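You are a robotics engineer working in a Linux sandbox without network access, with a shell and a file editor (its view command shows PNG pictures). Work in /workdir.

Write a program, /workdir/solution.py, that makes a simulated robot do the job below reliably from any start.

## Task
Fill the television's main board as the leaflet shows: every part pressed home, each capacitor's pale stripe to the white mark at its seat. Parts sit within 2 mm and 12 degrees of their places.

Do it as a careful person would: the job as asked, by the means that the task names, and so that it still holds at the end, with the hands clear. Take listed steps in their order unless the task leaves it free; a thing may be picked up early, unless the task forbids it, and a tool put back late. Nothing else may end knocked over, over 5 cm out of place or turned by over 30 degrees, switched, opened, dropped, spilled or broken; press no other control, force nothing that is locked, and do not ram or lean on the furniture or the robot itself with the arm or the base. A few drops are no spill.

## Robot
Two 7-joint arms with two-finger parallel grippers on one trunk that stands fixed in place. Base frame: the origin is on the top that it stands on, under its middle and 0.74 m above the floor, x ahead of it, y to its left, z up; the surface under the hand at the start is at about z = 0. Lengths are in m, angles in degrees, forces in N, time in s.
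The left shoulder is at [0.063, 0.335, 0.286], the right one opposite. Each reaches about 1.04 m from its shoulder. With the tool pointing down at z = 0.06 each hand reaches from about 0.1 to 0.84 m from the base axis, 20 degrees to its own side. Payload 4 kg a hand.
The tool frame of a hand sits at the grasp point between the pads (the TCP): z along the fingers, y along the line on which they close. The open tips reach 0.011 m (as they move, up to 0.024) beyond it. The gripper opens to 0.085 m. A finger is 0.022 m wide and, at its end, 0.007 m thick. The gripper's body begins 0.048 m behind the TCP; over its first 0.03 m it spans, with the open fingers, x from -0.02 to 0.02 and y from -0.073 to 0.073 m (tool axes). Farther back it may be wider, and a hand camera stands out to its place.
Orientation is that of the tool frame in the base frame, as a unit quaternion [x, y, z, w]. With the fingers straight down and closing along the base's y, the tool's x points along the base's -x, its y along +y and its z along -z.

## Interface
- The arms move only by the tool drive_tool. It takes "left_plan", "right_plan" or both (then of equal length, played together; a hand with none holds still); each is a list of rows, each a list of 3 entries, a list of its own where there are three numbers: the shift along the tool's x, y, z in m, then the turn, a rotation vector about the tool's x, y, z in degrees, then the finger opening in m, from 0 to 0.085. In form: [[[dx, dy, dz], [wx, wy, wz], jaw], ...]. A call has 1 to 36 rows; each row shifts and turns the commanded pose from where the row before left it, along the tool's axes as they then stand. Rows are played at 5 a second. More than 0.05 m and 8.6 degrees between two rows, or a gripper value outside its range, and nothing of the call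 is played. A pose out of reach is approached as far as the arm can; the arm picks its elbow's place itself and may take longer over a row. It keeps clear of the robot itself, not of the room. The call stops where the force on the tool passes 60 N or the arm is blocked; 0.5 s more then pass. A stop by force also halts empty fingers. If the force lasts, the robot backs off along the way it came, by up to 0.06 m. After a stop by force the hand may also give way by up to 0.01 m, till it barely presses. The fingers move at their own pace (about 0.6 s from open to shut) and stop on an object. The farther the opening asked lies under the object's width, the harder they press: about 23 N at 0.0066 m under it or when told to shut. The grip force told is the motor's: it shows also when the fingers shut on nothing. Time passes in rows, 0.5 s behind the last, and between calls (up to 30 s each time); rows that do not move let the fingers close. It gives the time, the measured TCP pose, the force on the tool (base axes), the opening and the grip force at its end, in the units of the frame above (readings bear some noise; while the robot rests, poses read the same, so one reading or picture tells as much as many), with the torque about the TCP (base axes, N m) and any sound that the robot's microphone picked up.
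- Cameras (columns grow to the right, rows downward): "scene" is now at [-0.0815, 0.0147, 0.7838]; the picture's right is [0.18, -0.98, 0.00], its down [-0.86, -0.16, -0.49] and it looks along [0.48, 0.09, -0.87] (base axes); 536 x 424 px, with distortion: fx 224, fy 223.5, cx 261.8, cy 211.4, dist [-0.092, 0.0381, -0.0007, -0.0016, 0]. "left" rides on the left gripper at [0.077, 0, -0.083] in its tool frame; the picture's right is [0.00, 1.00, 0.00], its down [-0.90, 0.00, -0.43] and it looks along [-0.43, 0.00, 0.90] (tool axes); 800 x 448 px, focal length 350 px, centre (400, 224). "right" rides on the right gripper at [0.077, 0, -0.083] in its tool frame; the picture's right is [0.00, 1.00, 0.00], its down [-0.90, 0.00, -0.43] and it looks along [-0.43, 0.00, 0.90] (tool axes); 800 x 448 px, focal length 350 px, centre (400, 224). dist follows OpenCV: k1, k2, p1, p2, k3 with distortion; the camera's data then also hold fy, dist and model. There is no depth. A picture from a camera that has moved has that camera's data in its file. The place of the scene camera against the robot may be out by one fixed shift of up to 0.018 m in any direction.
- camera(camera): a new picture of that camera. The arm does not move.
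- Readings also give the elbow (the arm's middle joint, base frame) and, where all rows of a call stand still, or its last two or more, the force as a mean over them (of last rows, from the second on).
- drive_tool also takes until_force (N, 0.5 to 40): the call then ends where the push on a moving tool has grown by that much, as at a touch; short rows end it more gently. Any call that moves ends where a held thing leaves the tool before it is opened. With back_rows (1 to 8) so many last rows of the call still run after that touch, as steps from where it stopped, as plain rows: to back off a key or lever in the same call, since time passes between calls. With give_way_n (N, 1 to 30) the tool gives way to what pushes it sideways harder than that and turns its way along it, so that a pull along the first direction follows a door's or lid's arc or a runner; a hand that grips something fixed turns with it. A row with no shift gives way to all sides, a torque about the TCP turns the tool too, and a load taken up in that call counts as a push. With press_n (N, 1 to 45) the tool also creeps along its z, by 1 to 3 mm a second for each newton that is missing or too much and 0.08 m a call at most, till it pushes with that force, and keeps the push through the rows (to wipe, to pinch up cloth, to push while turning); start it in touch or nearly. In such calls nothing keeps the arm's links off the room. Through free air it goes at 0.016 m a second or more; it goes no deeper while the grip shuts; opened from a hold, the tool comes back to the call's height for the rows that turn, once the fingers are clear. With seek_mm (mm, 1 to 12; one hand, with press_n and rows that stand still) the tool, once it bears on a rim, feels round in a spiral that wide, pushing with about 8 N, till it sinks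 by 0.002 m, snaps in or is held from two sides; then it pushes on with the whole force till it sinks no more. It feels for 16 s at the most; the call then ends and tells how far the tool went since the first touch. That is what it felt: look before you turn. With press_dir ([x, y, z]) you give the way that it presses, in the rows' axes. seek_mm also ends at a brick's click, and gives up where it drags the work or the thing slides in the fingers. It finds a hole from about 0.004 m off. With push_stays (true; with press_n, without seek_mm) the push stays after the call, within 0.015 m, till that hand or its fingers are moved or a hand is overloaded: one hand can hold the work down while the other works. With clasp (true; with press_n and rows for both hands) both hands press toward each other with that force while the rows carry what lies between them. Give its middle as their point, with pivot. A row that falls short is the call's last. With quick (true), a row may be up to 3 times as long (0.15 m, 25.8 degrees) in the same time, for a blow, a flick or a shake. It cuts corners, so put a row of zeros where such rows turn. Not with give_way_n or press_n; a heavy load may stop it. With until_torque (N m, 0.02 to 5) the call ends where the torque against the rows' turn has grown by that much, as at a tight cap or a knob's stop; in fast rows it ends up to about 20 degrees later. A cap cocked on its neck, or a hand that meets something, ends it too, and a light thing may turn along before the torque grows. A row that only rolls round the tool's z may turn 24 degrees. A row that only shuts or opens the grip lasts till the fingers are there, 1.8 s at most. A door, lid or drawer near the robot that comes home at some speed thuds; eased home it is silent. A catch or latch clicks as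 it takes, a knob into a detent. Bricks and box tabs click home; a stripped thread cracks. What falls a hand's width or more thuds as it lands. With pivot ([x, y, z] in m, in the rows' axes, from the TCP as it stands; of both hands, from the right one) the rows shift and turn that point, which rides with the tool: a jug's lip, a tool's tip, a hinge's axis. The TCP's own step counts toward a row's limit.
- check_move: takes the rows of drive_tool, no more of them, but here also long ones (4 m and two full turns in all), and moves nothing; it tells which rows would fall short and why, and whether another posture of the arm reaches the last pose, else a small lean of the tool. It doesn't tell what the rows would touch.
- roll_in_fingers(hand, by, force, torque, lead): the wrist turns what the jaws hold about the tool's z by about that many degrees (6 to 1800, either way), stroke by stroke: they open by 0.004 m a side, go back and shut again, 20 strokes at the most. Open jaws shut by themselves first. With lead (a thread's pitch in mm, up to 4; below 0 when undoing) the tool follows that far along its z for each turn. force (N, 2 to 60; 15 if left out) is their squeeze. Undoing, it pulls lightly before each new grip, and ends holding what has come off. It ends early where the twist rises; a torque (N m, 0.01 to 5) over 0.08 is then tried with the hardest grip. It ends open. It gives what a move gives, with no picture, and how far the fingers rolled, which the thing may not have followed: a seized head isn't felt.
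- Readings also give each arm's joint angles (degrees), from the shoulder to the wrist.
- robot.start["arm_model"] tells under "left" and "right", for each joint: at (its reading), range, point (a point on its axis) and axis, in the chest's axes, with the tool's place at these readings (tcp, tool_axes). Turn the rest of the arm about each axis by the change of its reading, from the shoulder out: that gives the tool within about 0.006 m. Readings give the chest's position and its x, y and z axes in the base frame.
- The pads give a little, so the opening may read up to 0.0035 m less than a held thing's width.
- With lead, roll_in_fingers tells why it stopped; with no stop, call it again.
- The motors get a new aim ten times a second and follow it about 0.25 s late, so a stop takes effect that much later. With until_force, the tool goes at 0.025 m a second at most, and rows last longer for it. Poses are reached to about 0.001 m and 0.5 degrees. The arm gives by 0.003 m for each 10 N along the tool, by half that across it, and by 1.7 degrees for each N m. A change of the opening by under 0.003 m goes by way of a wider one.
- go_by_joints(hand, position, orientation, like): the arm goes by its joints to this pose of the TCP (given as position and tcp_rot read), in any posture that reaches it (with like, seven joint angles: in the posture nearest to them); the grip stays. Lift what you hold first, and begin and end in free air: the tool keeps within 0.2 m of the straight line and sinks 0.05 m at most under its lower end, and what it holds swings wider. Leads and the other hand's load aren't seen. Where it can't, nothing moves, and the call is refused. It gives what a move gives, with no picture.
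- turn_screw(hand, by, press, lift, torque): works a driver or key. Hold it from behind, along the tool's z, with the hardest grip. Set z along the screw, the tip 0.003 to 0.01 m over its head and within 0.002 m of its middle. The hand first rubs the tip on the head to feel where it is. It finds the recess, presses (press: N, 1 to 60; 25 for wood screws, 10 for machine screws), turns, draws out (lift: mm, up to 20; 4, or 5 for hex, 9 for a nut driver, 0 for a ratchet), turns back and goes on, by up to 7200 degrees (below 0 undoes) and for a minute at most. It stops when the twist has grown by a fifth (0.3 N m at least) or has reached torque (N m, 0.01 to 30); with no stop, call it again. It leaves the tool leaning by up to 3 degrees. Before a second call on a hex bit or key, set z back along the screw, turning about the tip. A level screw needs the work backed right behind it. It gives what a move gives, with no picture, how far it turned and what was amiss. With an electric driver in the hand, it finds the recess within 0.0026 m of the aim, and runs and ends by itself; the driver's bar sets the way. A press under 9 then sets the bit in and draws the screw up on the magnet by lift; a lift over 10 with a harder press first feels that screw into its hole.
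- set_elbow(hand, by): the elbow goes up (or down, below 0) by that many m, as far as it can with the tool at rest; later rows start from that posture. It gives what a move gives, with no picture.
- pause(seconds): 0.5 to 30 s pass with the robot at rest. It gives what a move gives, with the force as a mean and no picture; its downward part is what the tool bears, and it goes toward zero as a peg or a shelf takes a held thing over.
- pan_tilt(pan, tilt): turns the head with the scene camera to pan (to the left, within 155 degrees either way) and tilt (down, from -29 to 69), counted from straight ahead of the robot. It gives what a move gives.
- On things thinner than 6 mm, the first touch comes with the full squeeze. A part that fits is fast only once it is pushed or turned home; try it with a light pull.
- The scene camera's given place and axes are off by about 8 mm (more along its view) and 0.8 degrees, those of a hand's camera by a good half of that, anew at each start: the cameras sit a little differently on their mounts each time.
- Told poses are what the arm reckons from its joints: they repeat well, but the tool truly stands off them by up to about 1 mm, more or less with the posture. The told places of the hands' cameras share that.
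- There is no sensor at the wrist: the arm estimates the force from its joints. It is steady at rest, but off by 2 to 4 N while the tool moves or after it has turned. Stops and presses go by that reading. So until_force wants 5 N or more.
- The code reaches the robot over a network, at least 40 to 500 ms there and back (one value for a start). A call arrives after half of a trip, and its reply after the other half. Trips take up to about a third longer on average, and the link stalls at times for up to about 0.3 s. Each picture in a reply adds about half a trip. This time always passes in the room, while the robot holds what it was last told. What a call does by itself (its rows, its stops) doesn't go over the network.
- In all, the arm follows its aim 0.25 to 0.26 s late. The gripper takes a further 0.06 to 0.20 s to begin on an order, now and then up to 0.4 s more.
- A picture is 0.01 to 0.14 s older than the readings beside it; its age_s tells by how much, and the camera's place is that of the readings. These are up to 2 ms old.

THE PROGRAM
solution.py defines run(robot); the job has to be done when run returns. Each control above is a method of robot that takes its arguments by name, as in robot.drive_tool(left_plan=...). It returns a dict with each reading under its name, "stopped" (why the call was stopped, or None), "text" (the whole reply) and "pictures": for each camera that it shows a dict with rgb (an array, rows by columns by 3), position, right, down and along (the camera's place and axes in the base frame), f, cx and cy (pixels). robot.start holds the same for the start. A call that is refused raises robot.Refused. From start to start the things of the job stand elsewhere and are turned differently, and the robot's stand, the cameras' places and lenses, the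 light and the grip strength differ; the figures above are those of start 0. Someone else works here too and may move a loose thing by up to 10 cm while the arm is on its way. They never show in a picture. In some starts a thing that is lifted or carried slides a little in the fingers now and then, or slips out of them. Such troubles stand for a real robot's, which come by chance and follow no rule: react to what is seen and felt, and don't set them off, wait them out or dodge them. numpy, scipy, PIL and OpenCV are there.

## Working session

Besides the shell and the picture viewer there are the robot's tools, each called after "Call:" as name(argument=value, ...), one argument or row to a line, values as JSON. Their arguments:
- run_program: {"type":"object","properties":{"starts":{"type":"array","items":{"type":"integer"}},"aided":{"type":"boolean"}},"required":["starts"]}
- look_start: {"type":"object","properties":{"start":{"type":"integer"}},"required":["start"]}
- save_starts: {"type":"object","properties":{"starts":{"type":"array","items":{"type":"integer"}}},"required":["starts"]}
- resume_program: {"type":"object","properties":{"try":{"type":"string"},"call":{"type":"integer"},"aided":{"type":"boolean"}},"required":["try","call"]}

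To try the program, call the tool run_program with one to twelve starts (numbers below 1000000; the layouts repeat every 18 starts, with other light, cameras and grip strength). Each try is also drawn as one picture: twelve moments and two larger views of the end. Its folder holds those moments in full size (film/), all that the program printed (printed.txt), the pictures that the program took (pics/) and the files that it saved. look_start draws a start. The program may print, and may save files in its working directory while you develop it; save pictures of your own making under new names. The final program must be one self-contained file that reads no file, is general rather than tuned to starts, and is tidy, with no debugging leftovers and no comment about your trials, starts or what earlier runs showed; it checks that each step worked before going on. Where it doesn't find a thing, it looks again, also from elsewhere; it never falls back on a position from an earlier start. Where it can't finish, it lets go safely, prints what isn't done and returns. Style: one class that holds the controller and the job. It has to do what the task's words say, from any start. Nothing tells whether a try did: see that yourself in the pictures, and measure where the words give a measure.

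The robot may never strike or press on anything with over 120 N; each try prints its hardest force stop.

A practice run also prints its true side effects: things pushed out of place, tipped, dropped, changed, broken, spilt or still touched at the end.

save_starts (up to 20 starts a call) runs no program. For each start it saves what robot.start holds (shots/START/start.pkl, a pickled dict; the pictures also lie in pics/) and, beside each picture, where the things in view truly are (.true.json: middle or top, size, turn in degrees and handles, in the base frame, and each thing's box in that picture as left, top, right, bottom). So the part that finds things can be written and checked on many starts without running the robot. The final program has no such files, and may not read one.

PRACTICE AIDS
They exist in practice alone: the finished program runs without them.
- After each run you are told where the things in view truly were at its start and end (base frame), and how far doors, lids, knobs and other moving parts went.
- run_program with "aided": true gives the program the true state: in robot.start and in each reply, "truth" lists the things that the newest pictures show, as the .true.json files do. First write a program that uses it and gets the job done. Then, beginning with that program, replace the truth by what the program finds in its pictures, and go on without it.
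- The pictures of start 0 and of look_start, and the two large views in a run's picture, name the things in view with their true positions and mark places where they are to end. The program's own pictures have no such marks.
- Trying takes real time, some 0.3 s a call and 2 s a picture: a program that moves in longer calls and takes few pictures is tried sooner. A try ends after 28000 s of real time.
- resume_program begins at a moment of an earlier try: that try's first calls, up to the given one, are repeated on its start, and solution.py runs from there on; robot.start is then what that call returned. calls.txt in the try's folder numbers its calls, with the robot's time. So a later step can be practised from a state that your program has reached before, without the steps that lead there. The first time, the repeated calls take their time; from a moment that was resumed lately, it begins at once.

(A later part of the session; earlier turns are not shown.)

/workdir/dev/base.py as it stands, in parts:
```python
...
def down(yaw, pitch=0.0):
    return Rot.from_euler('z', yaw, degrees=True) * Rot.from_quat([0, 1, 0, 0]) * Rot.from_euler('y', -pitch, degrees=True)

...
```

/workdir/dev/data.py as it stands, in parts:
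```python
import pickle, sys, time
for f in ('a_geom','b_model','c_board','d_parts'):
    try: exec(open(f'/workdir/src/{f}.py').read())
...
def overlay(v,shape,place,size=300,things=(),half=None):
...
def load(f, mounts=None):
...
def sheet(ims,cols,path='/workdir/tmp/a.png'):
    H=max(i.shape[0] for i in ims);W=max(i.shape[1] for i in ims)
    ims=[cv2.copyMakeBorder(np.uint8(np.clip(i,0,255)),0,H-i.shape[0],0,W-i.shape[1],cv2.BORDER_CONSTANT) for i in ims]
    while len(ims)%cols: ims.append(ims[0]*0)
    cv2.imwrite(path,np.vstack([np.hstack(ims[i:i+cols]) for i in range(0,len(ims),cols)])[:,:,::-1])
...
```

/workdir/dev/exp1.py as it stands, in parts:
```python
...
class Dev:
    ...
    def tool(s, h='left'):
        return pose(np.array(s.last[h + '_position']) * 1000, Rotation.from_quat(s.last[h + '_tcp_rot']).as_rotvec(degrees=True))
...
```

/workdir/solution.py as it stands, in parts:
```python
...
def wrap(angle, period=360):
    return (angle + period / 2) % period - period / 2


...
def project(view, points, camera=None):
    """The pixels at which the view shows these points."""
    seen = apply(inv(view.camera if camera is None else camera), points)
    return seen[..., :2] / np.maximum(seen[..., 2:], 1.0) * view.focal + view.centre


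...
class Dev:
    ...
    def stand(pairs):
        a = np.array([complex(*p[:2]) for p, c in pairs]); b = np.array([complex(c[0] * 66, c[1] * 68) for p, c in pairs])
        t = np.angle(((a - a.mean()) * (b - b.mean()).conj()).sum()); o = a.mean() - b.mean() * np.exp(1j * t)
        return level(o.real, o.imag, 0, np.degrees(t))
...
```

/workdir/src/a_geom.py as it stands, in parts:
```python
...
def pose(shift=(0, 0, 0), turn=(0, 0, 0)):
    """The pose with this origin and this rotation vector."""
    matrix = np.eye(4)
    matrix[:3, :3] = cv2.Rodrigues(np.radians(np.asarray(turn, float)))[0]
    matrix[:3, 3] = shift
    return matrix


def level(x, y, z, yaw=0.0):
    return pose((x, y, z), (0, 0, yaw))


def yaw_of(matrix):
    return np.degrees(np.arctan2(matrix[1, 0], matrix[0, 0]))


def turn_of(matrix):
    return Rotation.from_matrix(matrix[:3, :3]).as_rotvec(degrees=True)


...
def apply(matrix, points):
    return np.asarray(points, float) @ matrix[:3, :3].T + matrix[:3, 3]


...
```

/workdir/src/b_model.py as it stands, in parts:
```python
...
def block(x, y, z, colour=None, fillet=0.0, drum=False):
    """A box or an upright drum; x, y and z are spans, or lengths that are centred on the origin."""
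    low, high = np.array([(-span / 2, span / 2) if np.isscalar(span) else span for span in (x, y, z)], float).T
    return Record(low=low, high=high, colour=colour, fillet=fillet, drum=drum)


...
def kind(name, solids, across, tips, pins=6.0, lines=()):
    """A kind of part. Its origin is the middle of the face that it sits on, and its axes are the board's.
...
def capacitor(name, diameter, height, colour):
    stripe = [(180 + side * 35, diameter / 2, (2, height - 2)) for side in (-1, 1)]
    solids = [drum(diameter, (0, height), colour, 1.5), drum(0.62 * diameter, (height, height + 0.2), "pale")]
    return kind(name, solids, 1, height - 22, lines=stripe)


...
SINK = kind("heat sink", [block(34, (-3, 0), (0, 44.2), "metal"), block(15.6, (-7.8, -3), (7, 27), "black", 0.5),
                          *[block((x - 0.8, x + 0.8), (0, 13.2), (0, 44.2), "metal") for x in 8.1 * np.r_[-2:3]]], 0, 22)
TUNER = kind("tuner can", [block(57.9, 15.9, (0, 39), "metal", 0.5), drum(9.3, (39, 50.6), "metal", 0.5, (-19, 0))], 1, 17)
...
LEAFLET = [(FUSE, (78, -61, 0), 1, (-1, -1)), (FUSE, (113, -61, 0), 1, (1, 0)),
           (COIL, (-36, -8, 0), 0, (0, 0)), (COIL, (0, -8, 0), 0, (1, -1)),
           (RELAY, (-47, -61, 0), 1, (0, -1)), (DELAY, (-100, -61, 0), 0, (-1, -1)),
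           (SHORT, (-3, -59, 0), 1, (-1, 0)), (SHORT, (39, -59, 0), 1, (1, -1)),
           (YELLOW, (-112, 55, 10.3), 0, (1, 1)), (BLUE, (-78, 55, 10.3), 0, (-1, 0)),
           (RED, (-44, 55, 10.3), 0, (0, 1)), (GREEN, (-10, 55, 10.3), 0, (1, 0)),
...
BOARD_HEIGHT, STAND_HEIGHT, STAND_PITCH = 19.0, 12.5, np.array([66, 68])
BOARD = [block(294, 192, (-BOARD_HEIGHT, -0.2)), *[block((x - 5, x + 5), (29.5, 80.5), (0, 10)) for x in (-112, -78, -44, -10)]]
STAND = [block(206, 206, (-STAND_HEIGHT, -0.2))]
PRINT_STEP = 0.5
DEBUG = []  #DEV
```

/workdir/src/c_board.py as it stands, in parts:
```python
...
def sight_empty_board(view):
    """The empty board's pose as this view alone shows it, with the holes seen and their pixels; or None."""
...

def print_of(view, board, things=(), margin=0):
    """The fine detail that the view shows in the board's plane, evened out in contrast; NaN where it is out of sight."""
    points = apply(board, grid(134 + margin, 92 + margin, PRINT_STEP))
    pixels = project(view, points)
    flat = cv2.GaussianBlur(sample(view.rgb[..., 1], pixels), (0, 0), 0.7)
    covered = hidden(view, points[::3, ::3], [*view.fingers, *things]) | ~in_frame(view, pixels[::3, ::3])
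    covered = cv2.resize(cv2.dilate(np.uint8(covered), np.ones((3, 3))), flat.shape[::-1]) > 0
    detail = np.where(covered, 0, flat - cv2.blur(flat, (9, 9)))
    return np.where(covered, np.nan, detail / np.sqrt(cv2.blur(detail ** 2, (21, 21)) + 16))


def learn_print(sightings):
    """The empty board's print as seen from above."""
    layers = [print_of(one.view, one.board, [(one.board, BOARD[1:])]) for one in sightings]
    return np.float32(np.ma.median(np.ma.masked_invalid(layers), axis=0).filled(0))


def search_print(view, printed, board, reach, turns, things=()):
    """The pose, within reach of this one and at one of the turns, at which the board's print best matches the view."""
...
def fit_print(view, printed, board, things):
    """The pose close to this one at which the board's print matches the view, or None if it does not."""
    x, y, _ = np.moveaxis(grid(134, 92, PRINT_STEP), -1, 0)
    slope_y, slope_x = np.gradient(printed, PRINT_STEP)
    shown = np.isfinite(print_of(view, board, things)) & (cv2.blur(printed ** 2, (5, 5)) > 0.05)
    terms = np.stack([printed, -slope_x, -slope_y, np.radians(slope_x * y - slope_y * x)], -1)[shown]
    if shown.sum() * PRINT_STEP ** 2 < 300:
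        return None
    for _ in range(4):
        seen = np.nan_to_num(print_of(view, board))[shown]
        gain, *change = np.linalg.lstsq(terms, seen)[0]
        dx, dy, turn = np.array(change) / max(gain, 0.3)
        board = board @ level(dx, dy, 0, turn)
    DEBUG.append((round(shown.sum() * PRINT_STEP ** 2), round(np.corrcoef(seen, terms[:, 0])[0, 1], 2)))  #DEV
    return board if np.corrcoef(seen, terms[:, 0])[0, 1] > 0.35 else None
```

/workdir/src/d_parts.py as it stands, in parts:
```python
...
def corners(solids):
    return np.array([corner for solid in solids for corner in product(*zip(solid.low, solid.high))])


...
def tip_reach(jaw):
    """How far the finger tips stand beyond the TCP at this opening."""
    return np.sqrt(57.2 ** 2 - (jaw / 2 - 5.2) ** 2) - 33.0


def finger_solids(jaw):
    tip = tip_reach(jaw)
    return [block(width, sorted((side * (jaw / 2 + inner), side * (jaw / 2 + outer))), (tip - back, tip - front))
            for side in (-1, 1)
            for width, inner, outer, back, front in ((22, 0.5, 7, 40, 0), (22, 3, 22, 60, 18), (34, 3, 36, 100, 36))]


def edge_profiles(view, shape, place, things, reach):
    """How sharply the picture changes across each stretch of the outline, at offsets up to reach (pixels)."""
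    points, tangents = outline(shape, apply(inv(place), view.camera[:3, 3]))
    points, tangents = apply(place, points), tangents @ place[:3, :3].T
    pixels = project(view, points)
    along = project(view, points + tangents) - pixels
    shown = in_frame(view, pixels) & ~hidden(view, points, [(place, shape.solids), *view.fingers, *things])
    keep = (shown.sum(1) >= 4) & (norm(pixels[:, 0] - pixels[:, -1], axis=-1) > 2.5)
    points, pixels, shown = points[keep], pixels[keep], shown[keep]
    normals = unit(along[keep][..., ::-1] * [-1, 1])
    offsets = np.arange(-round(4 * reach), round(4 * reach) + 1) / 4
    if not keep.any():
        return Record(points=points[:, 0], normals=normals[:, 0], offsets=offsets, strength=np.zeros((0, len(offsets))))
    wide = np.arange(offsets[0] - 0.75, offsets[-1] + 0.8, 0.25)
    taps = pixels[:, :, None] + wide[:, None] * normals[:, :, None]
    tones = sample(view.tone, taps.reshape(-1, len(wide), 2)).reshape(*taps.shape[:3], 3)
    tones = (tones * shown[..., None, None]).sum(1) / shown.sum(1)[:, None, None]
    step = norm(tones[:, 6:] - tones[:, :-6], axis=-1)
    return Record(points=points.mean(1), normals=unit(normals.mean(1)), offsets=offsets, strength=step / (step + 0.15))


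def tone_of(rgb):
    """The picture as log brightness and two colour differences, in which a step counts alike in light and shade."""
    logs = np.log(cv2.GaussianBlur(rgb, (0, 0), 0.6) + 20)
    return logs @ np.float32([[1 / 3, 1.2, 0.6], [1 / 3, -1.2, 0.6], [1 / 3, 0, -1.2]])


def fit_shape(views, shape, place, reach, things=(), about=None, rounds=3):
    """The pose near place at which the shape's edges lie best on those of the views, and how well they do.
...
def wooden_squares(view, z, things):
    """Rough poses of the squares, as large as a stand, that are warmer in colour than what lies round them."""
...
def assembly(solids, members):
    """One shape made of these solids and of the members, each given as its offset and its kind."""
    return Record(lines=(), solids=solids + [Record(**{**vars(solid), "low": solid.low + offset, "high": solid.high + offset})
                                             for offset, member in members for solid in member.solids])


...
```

```bash
cd /workdir && python3 - <<'EOF'
s=open('src/d_parts.py').read()
a=s.index('def finger_solids');b=s.index('def edge_profiles')
s=s[:a]+'''def finger_solids(jaw):
    """The fingers in the tool's frame: the pads, their backs and their links."""
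    tip, pieces = tip_reach(jaw), ((22, 0.5, 7, 35, 0), (16, 6, 12.5, 40, 9), (26, 1, 15, 45, 35), (36, 1, 36, 90, 41))
    return [block(width, sorted((side * (jaw / 2 + inner), side * (jaw / 2 + outer))), (tip - back, tip - front))
            for width, inner, outer, back, front in pieces for side in (-1, 1)]


'''+s[b:]
open('src/d_parts.py','w').write(s)
s=open('src/b_model.py').read()
s=s.replace("(180 + side * 35,","(178 + side * 35,").replace("8.1 * np.r_[-2:3]]], 0, 22)","8.1 * np.r_[-2:3]]], 0, 25)")
open('src/b_model.py','w').write(s)
EOF
cat > tmp/t12.py <<'EOF'
exec(open('dev/data.py').read())
W=load('runs/008_start5/shots.pkl')
S=[level(569.99,335.73,12.5,-135.06),level(181.89,-69.33,12.5,-135.52)]
order=[0,1,3,2,4,5,6,7,8,9,10,11,13,12,14,15,16]
ims=[]
for j,o in enumerate(order):
    K,seat,st,c=LEAFLET[o]
    P=S[st]@level(*(STAND_PITCH*c),0)
    Q,q=fit_shape([W[4+6*j]],K,P,(5,5,0,0,0,5))
    Q2,q2=fit_shape([W[5+6*j]],K,P,(5,5,0,0,0,5))
    H=inv(W[5+6*j].tool)@Q; H=pose((H[0,3],0,H[2,3]))@inv(level(0,0,0,-90*(K.across==0))@pose(turn=(0,180,0)))
    out=[]
    for k in (6,7):
        v=W[k+6*j];t=time.time()
        R,r=fit_shape([v],K,v.tool@H,(4,0,8,0,8,0),about=v.tool@pose((0,0,12)))
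        G=inv(v.tool)@R
        out.append((apply(G,(0,0,-5))-apply(H,(0,0,-5)),round(turn_of(G@inv(H))[1],1),round(float(r),2)))
    ims.append(overlay(v,K,R,300))
    print('%-8s'%K.name[:8],(inv(P)@Q)[:2,3],round(yaw_of(inv(P)@Q),1),'%.2f'%q,(inv(P)@Q2)[:2,3],out,'%.2f'%(time.time()-t))
sheet(ims,6)
EOF
python3 tmp/t12.py | sed 's/np.float64//g; s/array//g'
```

```text
fuse car [-0.16  0.47] -0.3 0.58 [-0.23  0.62] [(([-2.15,  0.  ,  6.85]), (-3.5), 0.37), (([0.24, 0.  , 1.11]), (4.0), 0.41)] 0.02
fuse car [-0.08  0.31] 0.3 0.58 [-0.27  0.66] [(([ 3.4 ,  0.  , -2.94]), (3.4), 0.41), (([ 2.1 ,  0.  , -1.31]), (3.0), 0.35)] 0.03
coil can [0.2  0.12] 0.1 0.59 [0.08 0.23] [(([-1.4 ,  0.  ,  2.87]), (0.6), 0.57), (([-1.58,  0.  ,  1.26]), (-1.7), 0.66)] 0.03
coil can [ 0.12 -0.04] -0.3 0.63 [0.   0.04] [(([-0.2, -0. ,  1. ]), (0.8), 0.63), (([ 1.69,  0.  , -3.28]), (-2.0), 0.54)] 0.03
relay    [-0.62  0.31] -0.3 0.69 [-0.55  0.39] [(([-1.02, -0.  ,  1.25]), (0.2), 0.6), (([-0.91, -0.  ,  0.44]), (0.0), 0.55)] 0.03
delay li [0.47 0.  ] 0.0 0.68 [ 0.55 -0.23] [(([ 1.64, -0.  ,  2.45]), (1.7), 0.54), (([ 6.25,  0.  , -2.33]), (4.4), 0.48)] 0.02
short ca [-0.31  0.16] 0.8 0.61 [-0.55  0.27] [(([ 0.57, -0.  , -0.06]), (-0.4), 0.39), (([ 0.47, -0.  ,  0.06]), (-0.2), 0.47)] 0.02
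short ca [-0.39  0.43] 0.6 0.59 [-0.47  0.62] [(([ 0.82, -0.  , -0.01]), (0.7), 0.5), (([ 0.1 ,  0.  , -0.81]), (-0.2), 0.48)] 0.03
yellow s [-0.16  0.16] 0.6 0.67 [0.12 0.16] [(([ 0.3 , -0.  ,  0.96]), (1.4), 0.48), (([ 0.17,  0.  , -1.01]), (0.4), 0.47)] 0.03
blue sig [0.   0.12] 0.5 0.72 [0.04 0.16] [(([ 0.28, -0.  ,  1.9 ]), (1.6), 0.51), (([1.04, 0.  , 0.29]), (1.0), 0.46)] 0.03
red sign [0.04 0.16] 0.5 0.69 [0.   0.27] [(([0.49, 0.  , 1.71]), (1.6), 0.58), (([ 0.76, -0.  , -0.76]), (0.4), 0.61)] 0.03
green si [0.16 0.47] 0.5 0.66 [-0.08  0.31] [(([-0.68, -0.  ,  2.65]), (1.3), 0.52), (([-0.51, -0.  ,  0.21]), (1.2), 0.5)] 0.03
tall cap [-0.47  0.47] 1.1 0.59 [-0.51  0.55] [(([-1.71,  0.  ,  1.76]), (-0.8), 0.54), (([-0.79,  0.  ,  1.23]), (0.8), 0.58)] 0.03
tall cap [-0.78  0.78] 1.9 0.59 [-0.7   0.66] [(([-0.95, -0.  ,  2.24]), (0.5), 0.46), (([-1.08, -0.  ,  1.26]), (-0.8), 0.54)] 0.02
heat sin [-0.    0.47] 0.2 0.64 [0.23 0.2 ] [(([-0.91,  0.  , -0.25]), (0.0), 0.38), (([-0.62,  0.  ,  0.18]), (0.6), 0.56)] 0.06
tuner ca [0.2  0.12] -0.4 0.56 [0.   0.31] [(([ 1.49,  0.  , -1.13]), (-0.2), 0.44), (([ 1.85, -0.  , -2.12]), (0.2), 0.44)] 0.03
line tra [-0.31  0.78] 0.0 0.61 [-0.43  0.74] [(([-1.08,  0.  ,  1.  ]), (-0.2), 0.51), (([-1.05,  0.  ,  2.19]), (-0.1), 0.42)] 0.04
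```

View /workdir/tmp/a.png

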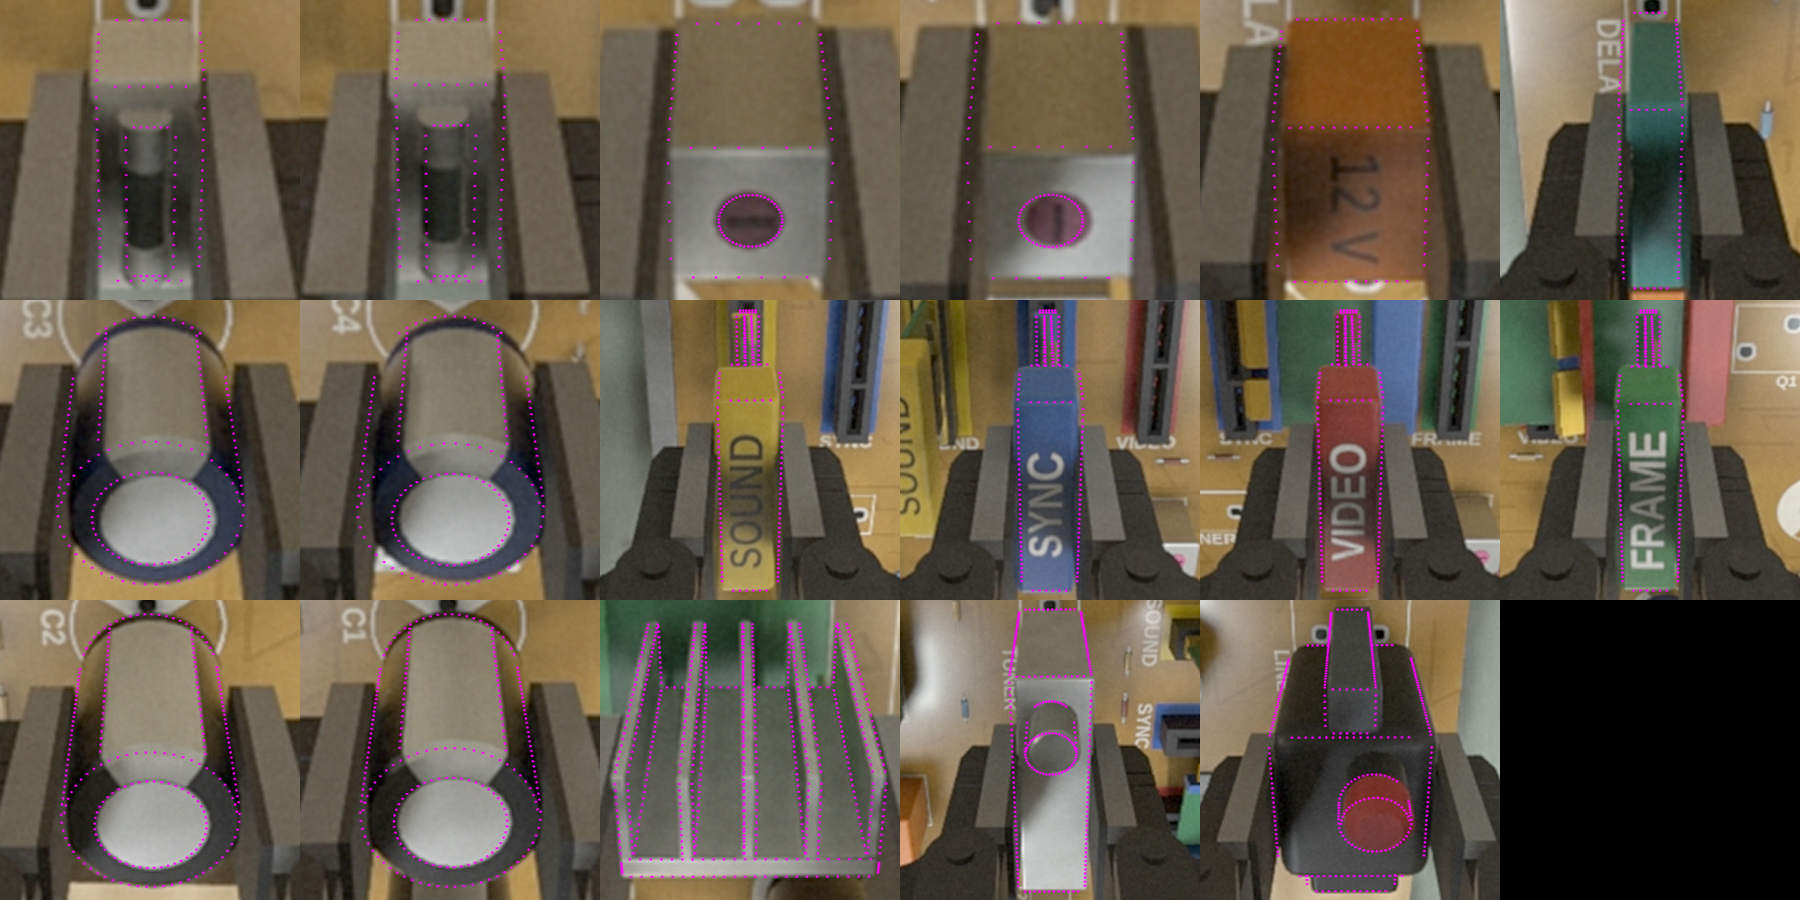

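```bash
cd /workdir && cat > src/f_job.py <<'EOF'


# ---------------------------------------------------------------- the controller and the job

DOWN = pose(turn=(0, 180, 0))
SHOULDERS = {"left": (63, 335), "right": (63, -335)}
PARKED = level(330, -210, 480) @ DOWN
LOOKOUTS = [(350, 100), (450, 250), (250, -50), (250, 250), (500, 50), (600, 350)]


class Setback(Exception):
    """A step did not work; the message tells what was seen or felt."""


def raised(place, by):
    return level(0, 0, by) @ place


def at_height(place, z):
    return raised(place, z - place[2, 3])


def viewpoint(target, distance, heading, lean=0):
    """The pose of the tool at which its camera looks at the target from this distance."""
    return level(*target, heading) @ DOWN @ pose(turn=(0, lean, 0)) @ pose((0.43 * distance - 77, 0, 83 - 0.9 * distance))


def coordinates(tool):
    """A tool pose as its position, its heading, and the two parts of its swing away from straight down."""
    turn = tool @ DOWN
    heading = np.degrees(np.arctan2(turn[1, 0] - turn[0, 1], turn[0, 0] + turn[1, 1]))
    return np.r_[tool[:3, 3], heading, turn_of(level(0, 0, 0, -heading) @ turn)[:2]]


def width_of(shape, hold):
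    """How wide the shape is between the fingers when it has this pose in the tool's frame."""
    body = shape.solids[0]
    return (body.high - body.low)[np.argmax(abs(hold[1, :3]))]


class BoardFiller:
    """Looks, picks and presses with the left arm, while the right one keeps out of the way."""

    def __init__(self, robot):
        self.robot, self.reading = robot, robot.start
        self.aim = {hand: self.tool(hand) for hand in SHOULDERS}
        self.jaw = {hand: 85.0 for hand in SHOULDERS}
        self.mount = {hand: inv(self.tool(hand)) @ self.told_pose(robot.start["pictures"][hand]) for hand in SHOULDERS}
        self.mount_error = np.eye(4)
        self.board = self.printed = self.held = self.hold = None
        self.stands = {}
        self.parts = [Record(kind=shape, seat=pose(seat), stand=stand, cell=np.r_[STAND_PITCH * cell, 0], place=None,
                             state="in its stand") for shape, seat, stand, cell in LEAFLET]

    # ------------------------------------------------------------ moving

    def tool(self, hand="left"):
        turn = Rotation.from_quat(self.reading[hand + "_tcp_rot"]).as_rotvec(degrees=True)
        return pose(np.multiply(self.reading[hand + "_position"], 1000), turn)

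    def opening(self, hand="left"):
        return self.reading[hand + "_width"] * 1000

    def rows(self, goals, hand, pace, turn_pace=8.0):
        """Rows that lead through the goals, turning the way round that keeps the wrist within its range."""
        before, wrist, rows = self.aim[hand], self.reading[hand + "_joint angles"][6], []
        for goal in goals:
            start, end = coordinates(before), coordinates(goal)
            swing = np.angle(complex(*(end[:2] - SHOULDERS[hand])) / complex(*(start[:2] - SHOULDERS[hand])), deg=True)
            turn = wrap(end[3] - start[3])
            if abs(turn) > 30:
                turn = wrist + swing - wrap(wrist + swing - turn)
            end[3], wrist = start[3] + turn, wrist + swing - turn
            count = int(max(norm((end - start)[:3]) / pace, norm((end - start)[3:]) / turn_pace * 1.05)) + 1
            for point in np.linspace(start, end, count + 1)[1:]:
                after = level(*point[:4]) @ pose(turn=(*point[4:], 0)) @ DOWN
                step, before = inv(before) @ after, after
                rows.append([(step[:3, 3] / 1000).tolist(), turn_of(step).tolist(), self.jaw[hand] / 1000])
        return rows

    def move(self, *goals, jaw=None, hand="left", pace=45.0, rest=0, **options):
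        """Drives the tool through the goals, then rests for some rows. Tells whether it went all the way."""
        if jaw is not None:
            self.jaw[hand] = float(np.clip(jaw, 0, 85))
        rows = self.rows(goals, hand, pace) + [[[0, 0, 0], [0, 0, 0], self.jaw[hand] / 1000]] * rest
        for first in range(0, len(rows), 36):
            self.reading = self.robot.drive_tool(**{hand + "_plan": rows[first:first + 36]}, **options)
            if self.reading["stopped"]:
                break
        # The arm settles a little beside its aim, so a small miss is only half believed.
        aim = goals[-1] if goals else self.aim[hand]
        miss = inv(aim) @ self.tool(hand)
        arrived = not self.reading["stopped"] and norm(miss[:3, 3]) < 1.5 and norm(turn_of(miss)) < 1
        self.aim[hand] = aim @ pose(miss[:3, 3] / 2, turn_of(miss) / 2) if arrived else self.tool(hand)
        if self.held and self.opening() < width_of(self.held.kind, self.hold) - 4:
            self.held.state, self.held = "lost", None
            raise Setback("it slipped out of the fingers")
        return not self.reading["stopped"]

    def feel(self, *goals, pace=5.0, force=8):
        """Goes slowly through the goals and stops at a touch."""
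        return self.move(*goals, pace=pace, until_force=force)

    def in_reach(self, *goals):
        return "fall short" not in self.robot.check_move(left_plan=self.rows(goals, "left", 200, 45))["text"]

    def safe_height(self):
        """The height of the TCP at which the fingers and their load pass over everything."""
        load = norm(apply(self.hold, corners(self.held.kind.solids) - (0, 0, self.held.kind.pins)), axis=-1) if self.held else [0]
        tops = [apply(place, corners(solids))[:, 2].max() for place, solids in self.things(self.held)]
        return max(76, *tops) + 10 + max(27, *load)

    def travel(self, goal, jaw=None):
        """Goes over everything to the goal, or to above it where it lies low."""
        height, here = self.safe_height(), self.aim["left"]
        way = [at_height(here, height)] * int(here[2, 3] < height - 3) + [at_height(goal, max(height, goal[2, 3]))]
        if not self.move(*way, jaw=jaw, rest=1):
            raise Setback("the arm was stopped on its way")

    # ------------------------------------------------------------ looking

    @staticmethod
    def told_pose(picture):
        axes = np.transpose([picture[name] for name in ("right", "down", "along")])
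        return pose(np.multiply(picture["position"], 1000), turn_of(axes))

    def view_of(self, reply, hand):
        picture = reply["pictures"][hand]
        rgb, told = np.float32(picture["rgb"]), self.told_pose(picture)
        tool = told @ inv(self.mount[hand])
        return Record(rgb=rgb, tone=tone_of(rgb), told=told, camera=told @ self.mount_error, tool=tool, focal=picture["f"],
                      centre=np.array([picture["cx"], picture["cy"]]) - 0.5, fingers=[(tool, finger_solids(self.opening(hand)))])

    def look(self):
        return self.view_of(self.robot.camera(camera="left"), "left")

    def look_at(self, target, distance, heading, jaw=None):
        self.travel(viewpoint(target, distance, heading), None if self.held else jaw)
        return self.look()

    def place_of(self, part):
        if part is self.held:
            return self.tool() @ self.hold
        return self.board @ part.seat if part.state == "seated" else part.place

    def things(self, but=None):
        """The poses and solids of all that is known to stand on the table or to be in the hand."""
        parts = [part for part in self.parts if part is not but and part.place is not None and part.state != "lost"]
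        return [(self.board, BOARD), *[(stand, STAND) for stand in self.stands.values()],
                *[(self.place_of(part), part.kind.solids) for part in parts]]

    def spot_board(self, views):
        """Finds the empty board roughly, in these views or else by looking round the table."""
        for spot in [None, *LOOKOUTS]:
            if spot:
                self.move(viewpoint((*spot, 0), 380, -180), jaw=85, rest=1)
                views = [self.look()]
            sightings = [one for one in map(sight_empty_board, views) if one]
            if sightings:
                board = max(sightings, key=lambda one: len(one.holes)).board
                self.board = level(*board[:2, 3], BOARD_HEIGHT, yaw_of(board))
                return
        raise Setback("the main board is not to be seen")

    def study_board(self):
        """Looks at the empty board from four sides, to learn its pose, its print and how the camera sits on the hand."""
        sightings = []
        for distance, heading, lean in [(240, 65, 0), (220, 0, 25), (210, -45, -8), (220, -115, 10)] * 3:
            self.travel(viewpoint(self.board[:3, 3], distance, yaw_of(self.board) + heading, lean), 85)
            sighting = sight_empty_board(self.look())
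            if not sighting or len(sighting.holes) < 12:
                self.spot_board([])
                continue
            sightings = [*sightings[-3:], sighting]
            self.board = level(*sighting.board[:2, 3], BOARD_HEIGHT, yaw_of(sighting.board))
            if len(sightings) == 4 and (solved := solve_mount(sightings)):
                (self.mount_error, self.board), self.printed = solved, learn_print(sightings)
                return
        raise Setback("the views of the main board do not agree")

    def see_board(self, view, reach=6, turns=(0,)):
        """Updates the board's pose from the view. Tells whether the view shows it."""
        before = self.board
        self.board = search_print(view, self.printed, before, reach, turns)
        board = fit_print(view, self.printed, self.board, self.things())
        self.board = before if board is None else board
        return board is not None

    def find_board(self):
        """Finds the board anew, from high enough to see it wherever it may have been pushed."""
        for distance, heading in ((330, -90), (330, 0), (420, -45)):
            view = self.look_at(self.board[:3, 3], distance, yaw_of(self.board) + heading, jaw=85)
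            if self.see_board(view, 140, range(-40, 41)):
                return view
        raise Setback("the main board is not to be seen")

    def see_stand(self, view, square, numbers):
        """Tells which of the stands the square is, by the parts in it, and notes where these are."""
        fits = []
        for number in numbers:
            members = [part for part in self.parts if part.stand == number and part.state == "in its stand"]
            shape = assembly(STAND, [(part.cell, part.kind) for part in members])
            fits += [(fit_shape([view], shape, square @ level(0, 0, 0, turn), (4, 4, 0, 0, 0, 2), rounds=2), number, members)
                     for turn in (0, 90, 180, 270)]
        (stand, quality), number, members = max(fits, key=lambda fit: fit[0][1])
        LOG("stand", [round(float(fit[0][1]), 2) for fit in fits], stand[:3, 3], yaw_of(stand))  #DEV
        if quality < (1 + 0.025 * len(members)) * np.median([fit[0][1] for fit in fits]):
            return None
        self.stands[number] = stand
        for part in members:
            part.place = stand @ pose(part.cell)
        return number

    def find_stands(self, numbers):
        """Looks for these stands from above the board, then from places round it."""
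        missing, z = set(numbers), self.board[2, 3] - BOARD_HEIGHT + STAND_HEIGHT
        for x, y in ((0, 0), (-260, 0), (220, 0), (0, -200), (-260, -200), (0, 100)):
            view = self.look_at(apply(self.board, (x, y, 0)), 440, yaw_of(self.board) - 90, jaw=0)
            for square in wooden_squares(view, z, [(self.board, BOARD)])[:3]:
                missing.discard(self.see_stand(view, square, missing))
                if not missing:
                    return
        raise Setback("a stand with parts is not to be seen")

    def see_part(self, part, view, place, reach):
        """The part's pose within reach of this place, or None if the view does not show it there."""
        found, quality = fit_shape([view], part.kind, place, reach, self.things(part))
        LOG("see", part.kind.name, (inv(place) @ found)[:3, 3], turn_of(inv(place) @ found), quality)  #DEV
        return found if quality > 0.42 else None

    def see_load(self, view, reach):
        """Updates how the part sits in the fingers; reach is along the part's own axes, with y across the fingers."""
        place = view.tool @ self.hold
        about = place @ level(0, 0, -self.held.kind.pins, np.degrees(np.arctan2(-self.hold[1, 0], self.hold[1, 1])))
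        found, quality = fit_shape([view], self.held.kind, place, reach, about=about)
        LOG("load", (inv(about) @ found @ inv(place) @ about)[:3, 3], turn_of(inv(place) @ found), quality)  #DEV
        self.hold = inv(view.tool) @ found

    # ------------------------------------------------------------ handling one part

    def choose_grip(self, part):
        """The tool's pose in the part's frame for taking it out of its stand: upright if the arm reaches it so."""
        shape = part.kind
        for lean in (0, 12, -12, 22, -22):
            tips = shape.tips + 11 * abs(np.sin(np.radians(lean)))
            grip = level(0, 0, tips + 8, 90 * shape.across - 90) @ DOWN @ pose(turn=(0, lean, 0))
            grip = grip @ pose((0, 0, 8 - tip_reach(width_of(shape, inv(grip)))))
            if self.in_reach(at_height(part.place @ grip, self.safe_height() + 30), part.place @ grip):
                return grip
        raise Setback("it is out of the arm's reach")

    def pick(self, part):
        """Takes the part out of its stand."""
        grip = self.choose_grip(part)
        width = width_of(part.kind, inv(grip))
        self.travel(part.place @ grip, jaw=width + 16)
        place = self.see_part(part, self.look(), part.place, (5, 5, 0, 0, 0, 5))
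        if place is None:
            self.find_stands([part.stand])
            raise Setback("it is not where it stood")
        part.place, goal = place, place @ grip
        if not self.feel(raised(goal, 40), goal):
            raise Setback("the fingers met something on their way down")
        self.move(jaw=0, rest=1)
        if abs(self.opening() - width) > 2.5:
            self.move(jaw=width + 16, rest=1)
            raise Setback("the fingers did not close on it")
        self.held, self.hold, part.state = part, inv(grip), "in the hand"
        self.hold[:3, 3] = apply(inv(self.tool()), place[:3, 3]) * (1, 0, 1)

    def press(self, force, **options):
        """Presses the load straight down. Tells whether it was heard to snap in."""
        self.move(rest=5, press_n=force, press_dir=(-self.tool()[2, :3]).tolist(), **options)
        LOG("press", force, options, (inv(self.board @ self.held.seat) @ self.place_of(self.held))[:3, 3])  #DEV
        return self.snapped()

    def snapped(self):
        return any(line.startswith("heard") and "snap" in line for line in self.reading["text"].splitlines())

    def insert(self, part):
        """Carries the part to its seat and presses it home."""
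        for attempt in range(6):
            self.travel(self.board @ part.seat @ inv(self.hold))
            view = self.look()
            if attempt == 0:
                self.see_load(view, (0, 1.2, 10, 0, 0, 0))
            if not self.see_board(view):
                self.find_board()
                continue
            goal = self.board @ part.seat @ inv(self.hold)
            if not self.feel(raised(goal, 45), raised(goal, part.kind.pins + 6)):
                continue
            self.feel(raised(goal, part.kind.pins + 4), raised(goal, -2), pace=2.5, force=6)
            if self.snapped() or self.press(15):
                return
            short = self.tool()[2, 3] - goal[2, 3]
            if short < part.kind.pins - 0.5 and (self.press(26) or self.press(34)):
                return
            self.hold = inv(self.tool()) @ raised(self.place_of(part), part.kind.pins + 0.5 - short)
            self.move(raised(self.tool(), 15), pace=8, rest=1)
            self.see_load(self.look(), (6, 0.6, 0, 0, 0, 0))
        raise Setback("it does not go into its seat")

    def release(self, part):
        """Lets go of the part and makes sure that it sits in its seat."""
        self.held, part.state = None, "seated"
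        self.move(jaw=self.opening() + 8, rest=1)
        self.travel(self.tool())
        view = self.look()
        if not self.see_board(view):
            view = self.find_board()
        self.see_part(part, view, self.place_of(part), (0, 0, 8, 0, 0, 0))

    def install(self, part):
        for _ in range(3):
            try:
                if not self.held:
                    self.pick(part)
                self.insert(part)
                return self.release(part)
            except Setback as setback:
                print(f"{part.kind.name}: {setback}")
                if part.state == "lost":
                    return SURVEY(self, part)
        if self.held:
            raise Setback("stuck")

    def run(self):
        self.move(at_height(self.tool("right"), PARKED[2, 3]), PARKED, hand="right")
        self.spot_board([self.view_of(self.robot.start, hand) for hand in SHOULDERS])
        self.study_board()
        self.find_stands({part.stand for part in self.parts})
        for part in self.parts:
            self.install(part)
        self.find_board()


def run(robot):
    BoardFiller(robot).run()
EOF
python3 - <<'EOF'
s=open('/workdir/src/c_board.py').read()
s=s.replace('''def print_of(''','''def solve_mount(sightings):
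    """The camera's offset from its told place and the board's pose that explain all the sightings; or None."""
    def misfit(x):
        slips = x[10:].reshape(-1, 3)
        misses = [project(one.view, apply(level(*x[6:10]), one.holes) + slip, one.view.told @ pose(x[:3], x[3:6])) - one.pixels
                  for one, slip in zip(sightings, slips)]
        return np.r_[np.concatenate(misses).ravel() / 0.15, slips.ravel() / 0.3]

    board = sightings[-1].board
    x = least_squares(misfit, np.r_[np.zeros(6), board[:3, 3], yaw_of(board), np.zeros(3 * len(sightings))], loss="soft_l1").x
    LOG("mount", x, [len(one.holes) for one in sightings], np.median(abs(misfit(x))))  #DEV
    if abs(x[10:]).max() > 1.0 or np.median(abs(misfit(x))) > 1.2:
        return None
    return pose(x[:3], x[3:6]), level(*x[6:10])


def print_of(''')
s=s.replace("DEBUG.append((round(shown.sum() * PRINT_STEP ** 2), round(np.corrcoef(seen, terms[:, 0])[0, 1], 2)))","LOG('board', board[:2, 3], yaw_of(board), round(shown.sum() * PRINT_STEP ** 2), np.corrcoef(seen, terms[:, 0])[0, 1])")
open('/workdir/src/c_board.py','w').write(s)
s=open('/workdir/src/b_model.py').read().replace("DEBUG = []  #DEV\n","")
open('/workdir/src/b_model.py','w').write(s)
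s=open('/workdir/dev/data.py').read().replace("('a_geom','b_model','c_board','d_parts')","('a_geom','b_model','c_board','d_parts','e_plan','f_job')")+"\ndef LOG(*a): pass\n"
open('/workdir/dev/data.py','w').write(s)
EOF
cat > dev/tail.py <<'EOF'


import pickle, time, traceback
np.set_printoptions(precision=2, suppress=True, linewidth=250)
LINES = []
def LOG(*a):
    LINES.append(' '.join('%.2f' % x if isinstance(x, (float, np.floating)) else str(x) for x in a))
_print = print
def print(*a):
    LOG('PRINT', *a); _print(*a)
def SURVEY(job, part):
    c = job.tool()[:3, 3] * (1, 1, 0)
    for d, h in ((400, -90), (400, 0), (260, -45)):
        job.look_at(c, d, yaw_of(job.board) + h, jaw=85)
class Spy:
    def __init__(s, robot): s.r = robot; s.start = robot.start; s.Refused = robot.Refused; s.n = 0; s.shots = []; s.job = None
    def __getattr__(s, name):
        def call(**k):
            r = getattr(s.r, name)(**k); s.n += 1; j = s.job
            if name == 'camera':
                p = dict(list(r['pictures'].values())[0]); p['png'] = cv2.imencode('.png', p.pop('rgb'))[1]
                s.shots.append(dict(n=s.n, cam=k['camera'], pic=p, truth=r.get('truth'), reading={a: b for a, b in j.reading.items() if a not in ('pictures', 'arm_model')},
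                    job=pickle.dumps({a: b for a, b in vars(j).items() if a not in ('robot', 'reading', 'printed', 'views')})))
                LOG('#%d picture %d' % (s.n, len(s.shots) - 1))
                if r.get('truth') and j.held:
                    P = j.place_of(j.held); K = j.held.kind
                    for t in r['truth']:
                        d = apply(inv(P), np.array(t['centre']) * 1000) - (0, 0, (K.height - K.pins) / 2)
                        if t['name'] == K.name and norm(d) < 25: LOG('  true load', d, 'yaw', wrap(t['yaw'] - yaw_of(P)), 'tilt', t['tilt'])
            elif name == 'check_move':
                if 'fall short' in r['text']: LOG('#%d check' % s.n, r['text'][:300])
            else:
                extra = [l[:260 if 'seek_mm' in k else 110] for l in r['text'].split('\n') if not l.startswith(('left_', 'right_', 'chest', 'head', 't:', 'left joints', 'right joints'))]
                LOG('#%d' % s.n, r['t'], name[:5], {a: (len(b) if 'plan' in a else b) for a, b in k.items() if a != 'press_dir'}, np.array(r['left_position']) * 1000, 'F', r['left_contact_force'], 'w', r['left_width'] * 1000, r['left_grip_force'], 'q7', r['left_joint angles'][6], *extra)
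            return r
        return call
def run(robot):
    spy = Spy(robot); spy.job = job = BoardFiller(spy); t = time.time()
    try: job.run()
    except Exception: print(traceback.format_exc()[-900:])
    finally:
        _print('t', job.reading['t'], 'calls', spy.n, 'pics', len(spy.shots), 'real', round(time.time() - t), 'cpu', round(time.process_time()), [p.kind.name + ' ' + p.state for p in job.parts if p.state != 'seated'])
        pickle.dump(dict(shots=spy.shots, printed=job.printed), open('shots.pkl', 'wb')); open('log.txt', 'w').write('\n'.join(LINES) + '\n')
EOF
cat > build.sh <<'EOF'
#!/bin/sh
cd /workdir
if [ "$1" = final ]; then cat src/*.py | grep -v '#DEV$' > solution.py; else cat src/*.py dev/tail.py $2 > solution.py; fi
python3 -c "import ast;ast.parse(open('solution.py').read())" && wc -l solution.py
EOF
chmod +x build.sh; ./build.sh dev
```

```text
870 solution.py
```

Call:
run_program(
  starts=[10,2],
  aided=true,
)

```text
start 10: the program ran to its end; ended at 232 s after 204 calls; force stops 0; side effects: mb can1 is still touched; picture: runs/009_start10/film.png
truly, at the start (base frame, m): main board middle [0.303, 0.057, 0.015], turned -139.0 degrees; fuse carrier middle [0.094, -0.043, 0.018], turned -135.0 degrees; fuse carrier middle [0.049, -0.185, 0.018], turned -135.0 degrees; coil can middle [0.411, 0.26, 0.021], turned -139.0 degrees; coil can middle [0.505, 0.252, 0.021], turned -139.0 degrees; relay middle [0.047, -0.09, 0.021], turned -135.0 degrees; delay line middle [0.511, 0.346, 0.024], turned -139.0 degrees; short capacitor middle [0.142, -0.091, 0.025], turned -135.0 degrees; short capacitor middle [0.001, -0.136, 0.025], turned -135.0 degrees; yellow signal card middle [0.5, 0.157, 0.031], turned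 -139.0 degrees; blue signal card middle [0.555, 0.295, 0.031], turned -139.0 degrees; red signal card middle [0.55, 0.2, 0.031], turned -139.0 degrees; green signal card middle [0.455, 0.209, 0.031], turned -139.0 degrees; tall capacitor middle [0.095, -0.138, 0.03], turned -135.0 degrees; tall capacitor middle [0.19, -0.139, 0.03], turned -135.0 degrees; tuner can middle [0.461, 0.303, 0.035], turned -139.0 degrees
truly, at the end (base frame, m): main board middle [0.303, 0.057, 0.015], turned -139.0 degrees; fuse carrier middle [0.094, -0.043, 0.018], turned -135.0 degrees; fuse carrier middle [0.049, -0.185, 0.018], turned -135.0 degrees; coil can middle [0.274, 0.093, 0.066], turned -138.0 degrees; coil can middle [0.324, 0.088, 0.028], turned -139.0 degrees; relay middle [0.047, -0.09, 0.021], turned -135.0 degrees; delay line middle [0.511, 0.346, 0.024], turned -139.0 degrees; short capacitor middle [0.142, -0.091, 0.025], turned -135.0 degrees; short capacitor middle [0.001, -0.136, 0.025], turned -135.0 degrees; yellow signal card middle [0.5, 0.157, 0.031], turned -139.0 degrees; blue signal card middle [0.555, 0.295, 0.031], turned -139.0 degrees; red signal card middle [0.55, 0.2, 0.031], turned -139.0 degrees; green signal card middle [0.455, 0.209, 0.031], turned -139.0 degrees; tall capacitor middle [0.095, -0.138, 0.03], turned -135.0 degrees; tall capacitor middle [0.19, -0.139, 0.03], turned -135.0 degrees; tuner can middle [0.461, 0.303, 0.035], turned -139.0 degrees
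fuse carrier: it is out of the arm's reach
fuse carrier: it is out of the arm's reach
fuse carrier: it is out of the arm's reach
fuse carrier: it is out of the arm's reach
fuse carrier: it is out of the arm's reach
fuse carrier: it is out of the arm's reach
coil can: it does not go into its seat
coil can: it does not go into its seat
coil can: it does not go into its seat
Traceback (most recent call last):
  File "solution.py", line 866, in run
    try: job.run()
         ~~~~~~~^^
  File "solution.py", line 822, in run
    self.install(part)
    ~~~~~~~~~~~~^^^^^^
  File "solution.py", line 814, in install
    raise Setback("stuck")
<run_path>.Setback: stuck

t 232.1 calls 204 pics 45 real 284 cpu 15 ['fuse carrier in its stand', 'fuse carrier in its stand', 'coil can in the hand', 'relay in its stand', 'delay line in its stand', 'short capacitor in its stand', 'short capacitor in its stand', 'yellow signal card in its stand', 'blue signal card in its stand', 'red signal card in its stand', 'green signal card in its stand', 'tall capacitor in its stand', 'tall capacitor in its stand', 'heat sink in its stand', 'tuner can in its stand', 'line transformer in its stand']

start 2: the program ran to its end; ended at 493 s after 249 calls; force stops 0; side effects: none; picture: runs/009_start2/film.png
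truly, at the start (base frame, m): main board middle [0.292, 0.087, 0.015], turned -137.0 degrees; fuse carrier middle [0.112, -0.037, 0.018], turned -137.0 degrees; fuse carrier middle [0.063, -0.177, 0.018], turned -137.0 degrees; coil can middle [0.404, 0.267, 0.021], turned -135.0 degrees; coil can middle [0.499, 0.265, 0.021], turned -135.0 degrees; relay middle [0.064, -0.083, 0.021], turned -137.0 degrees; delay line middle [0.497, 0.36, 0.024], turned -135.0 degrees; short capacitor middle [0.159, -0.087, 0.025], turned -137.0 degrees; short capacitor middle [0.016, -0.128, 0.025], turned -137.0 degrees; yellow signal card middle [0.5, 0.17, 0.031], turned -135.0 degrees; blue signal card middle [0.545, 0.312, 0.031], turned -135.0 degrees; red signal card middle [0.547, 0.217, 0.031], turned -135.0 degrees; green signal card middle [0.452, 0.218, 0.031], turned -135.0 degrees; tall capacitor middle [0.111, -0.132, 0.03], turned -137.0 degrees; tall capacitor middle [0.205, -0.136, 0.03], turned -137.0 degrees; tuner can middle [0.45, 0.313, 0.035], turned -135.0 degrees
truly, at the end (base frame, m): main board middle [0.293, 0.087, 0.015], turned -137.0 degrees; fuse carrier middle [0.193, 0.08, 0.025], turned -137.0 degrees; fuse carrier middle [0.168, 0.055, 0.025], turned -137.0 degrees; coil can middle [0.287, 0.094, 0.03], turned -137.0 degrees; coil can middle [0.313, 0.118, 0.028], turned -137.0 degrees; relay middle [0.285, 0.164, 0.028], turned -137.0 degrees; delay line middle [0.324, 0.201, 0.031], turned -137.0 degrees; short capacitor middle [0.254, 0.133, 0.033], turned -137.0 degrees; short capacitor middle [0.223, 0.104, 0.032], turned -137.0 degrees; yellow signal card middle [0.412, 0.123, 0.048], turned -137.0 degrees; blue signal card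 middle [0.387, 0.1, 0.048], turned -137.0 degrees; red signal card middle [0.362, 0.077, 0.048], turned -137.0 degrees; green signal card middle [0.337, 0.054, 0.048], turned -137.0 degrees; tall capacitor middle [0.249, 0.057, 0.038], turned -137.0 degrees; tall capacitor middle [0.214, 0.025, 0.037], turned -137.0 degrees; tuner can middle [0.357, 0.159, 0.042], turned -137.0 degrees
t 492.2 calls 249 pics 62 real 650 cpu 22 []
```

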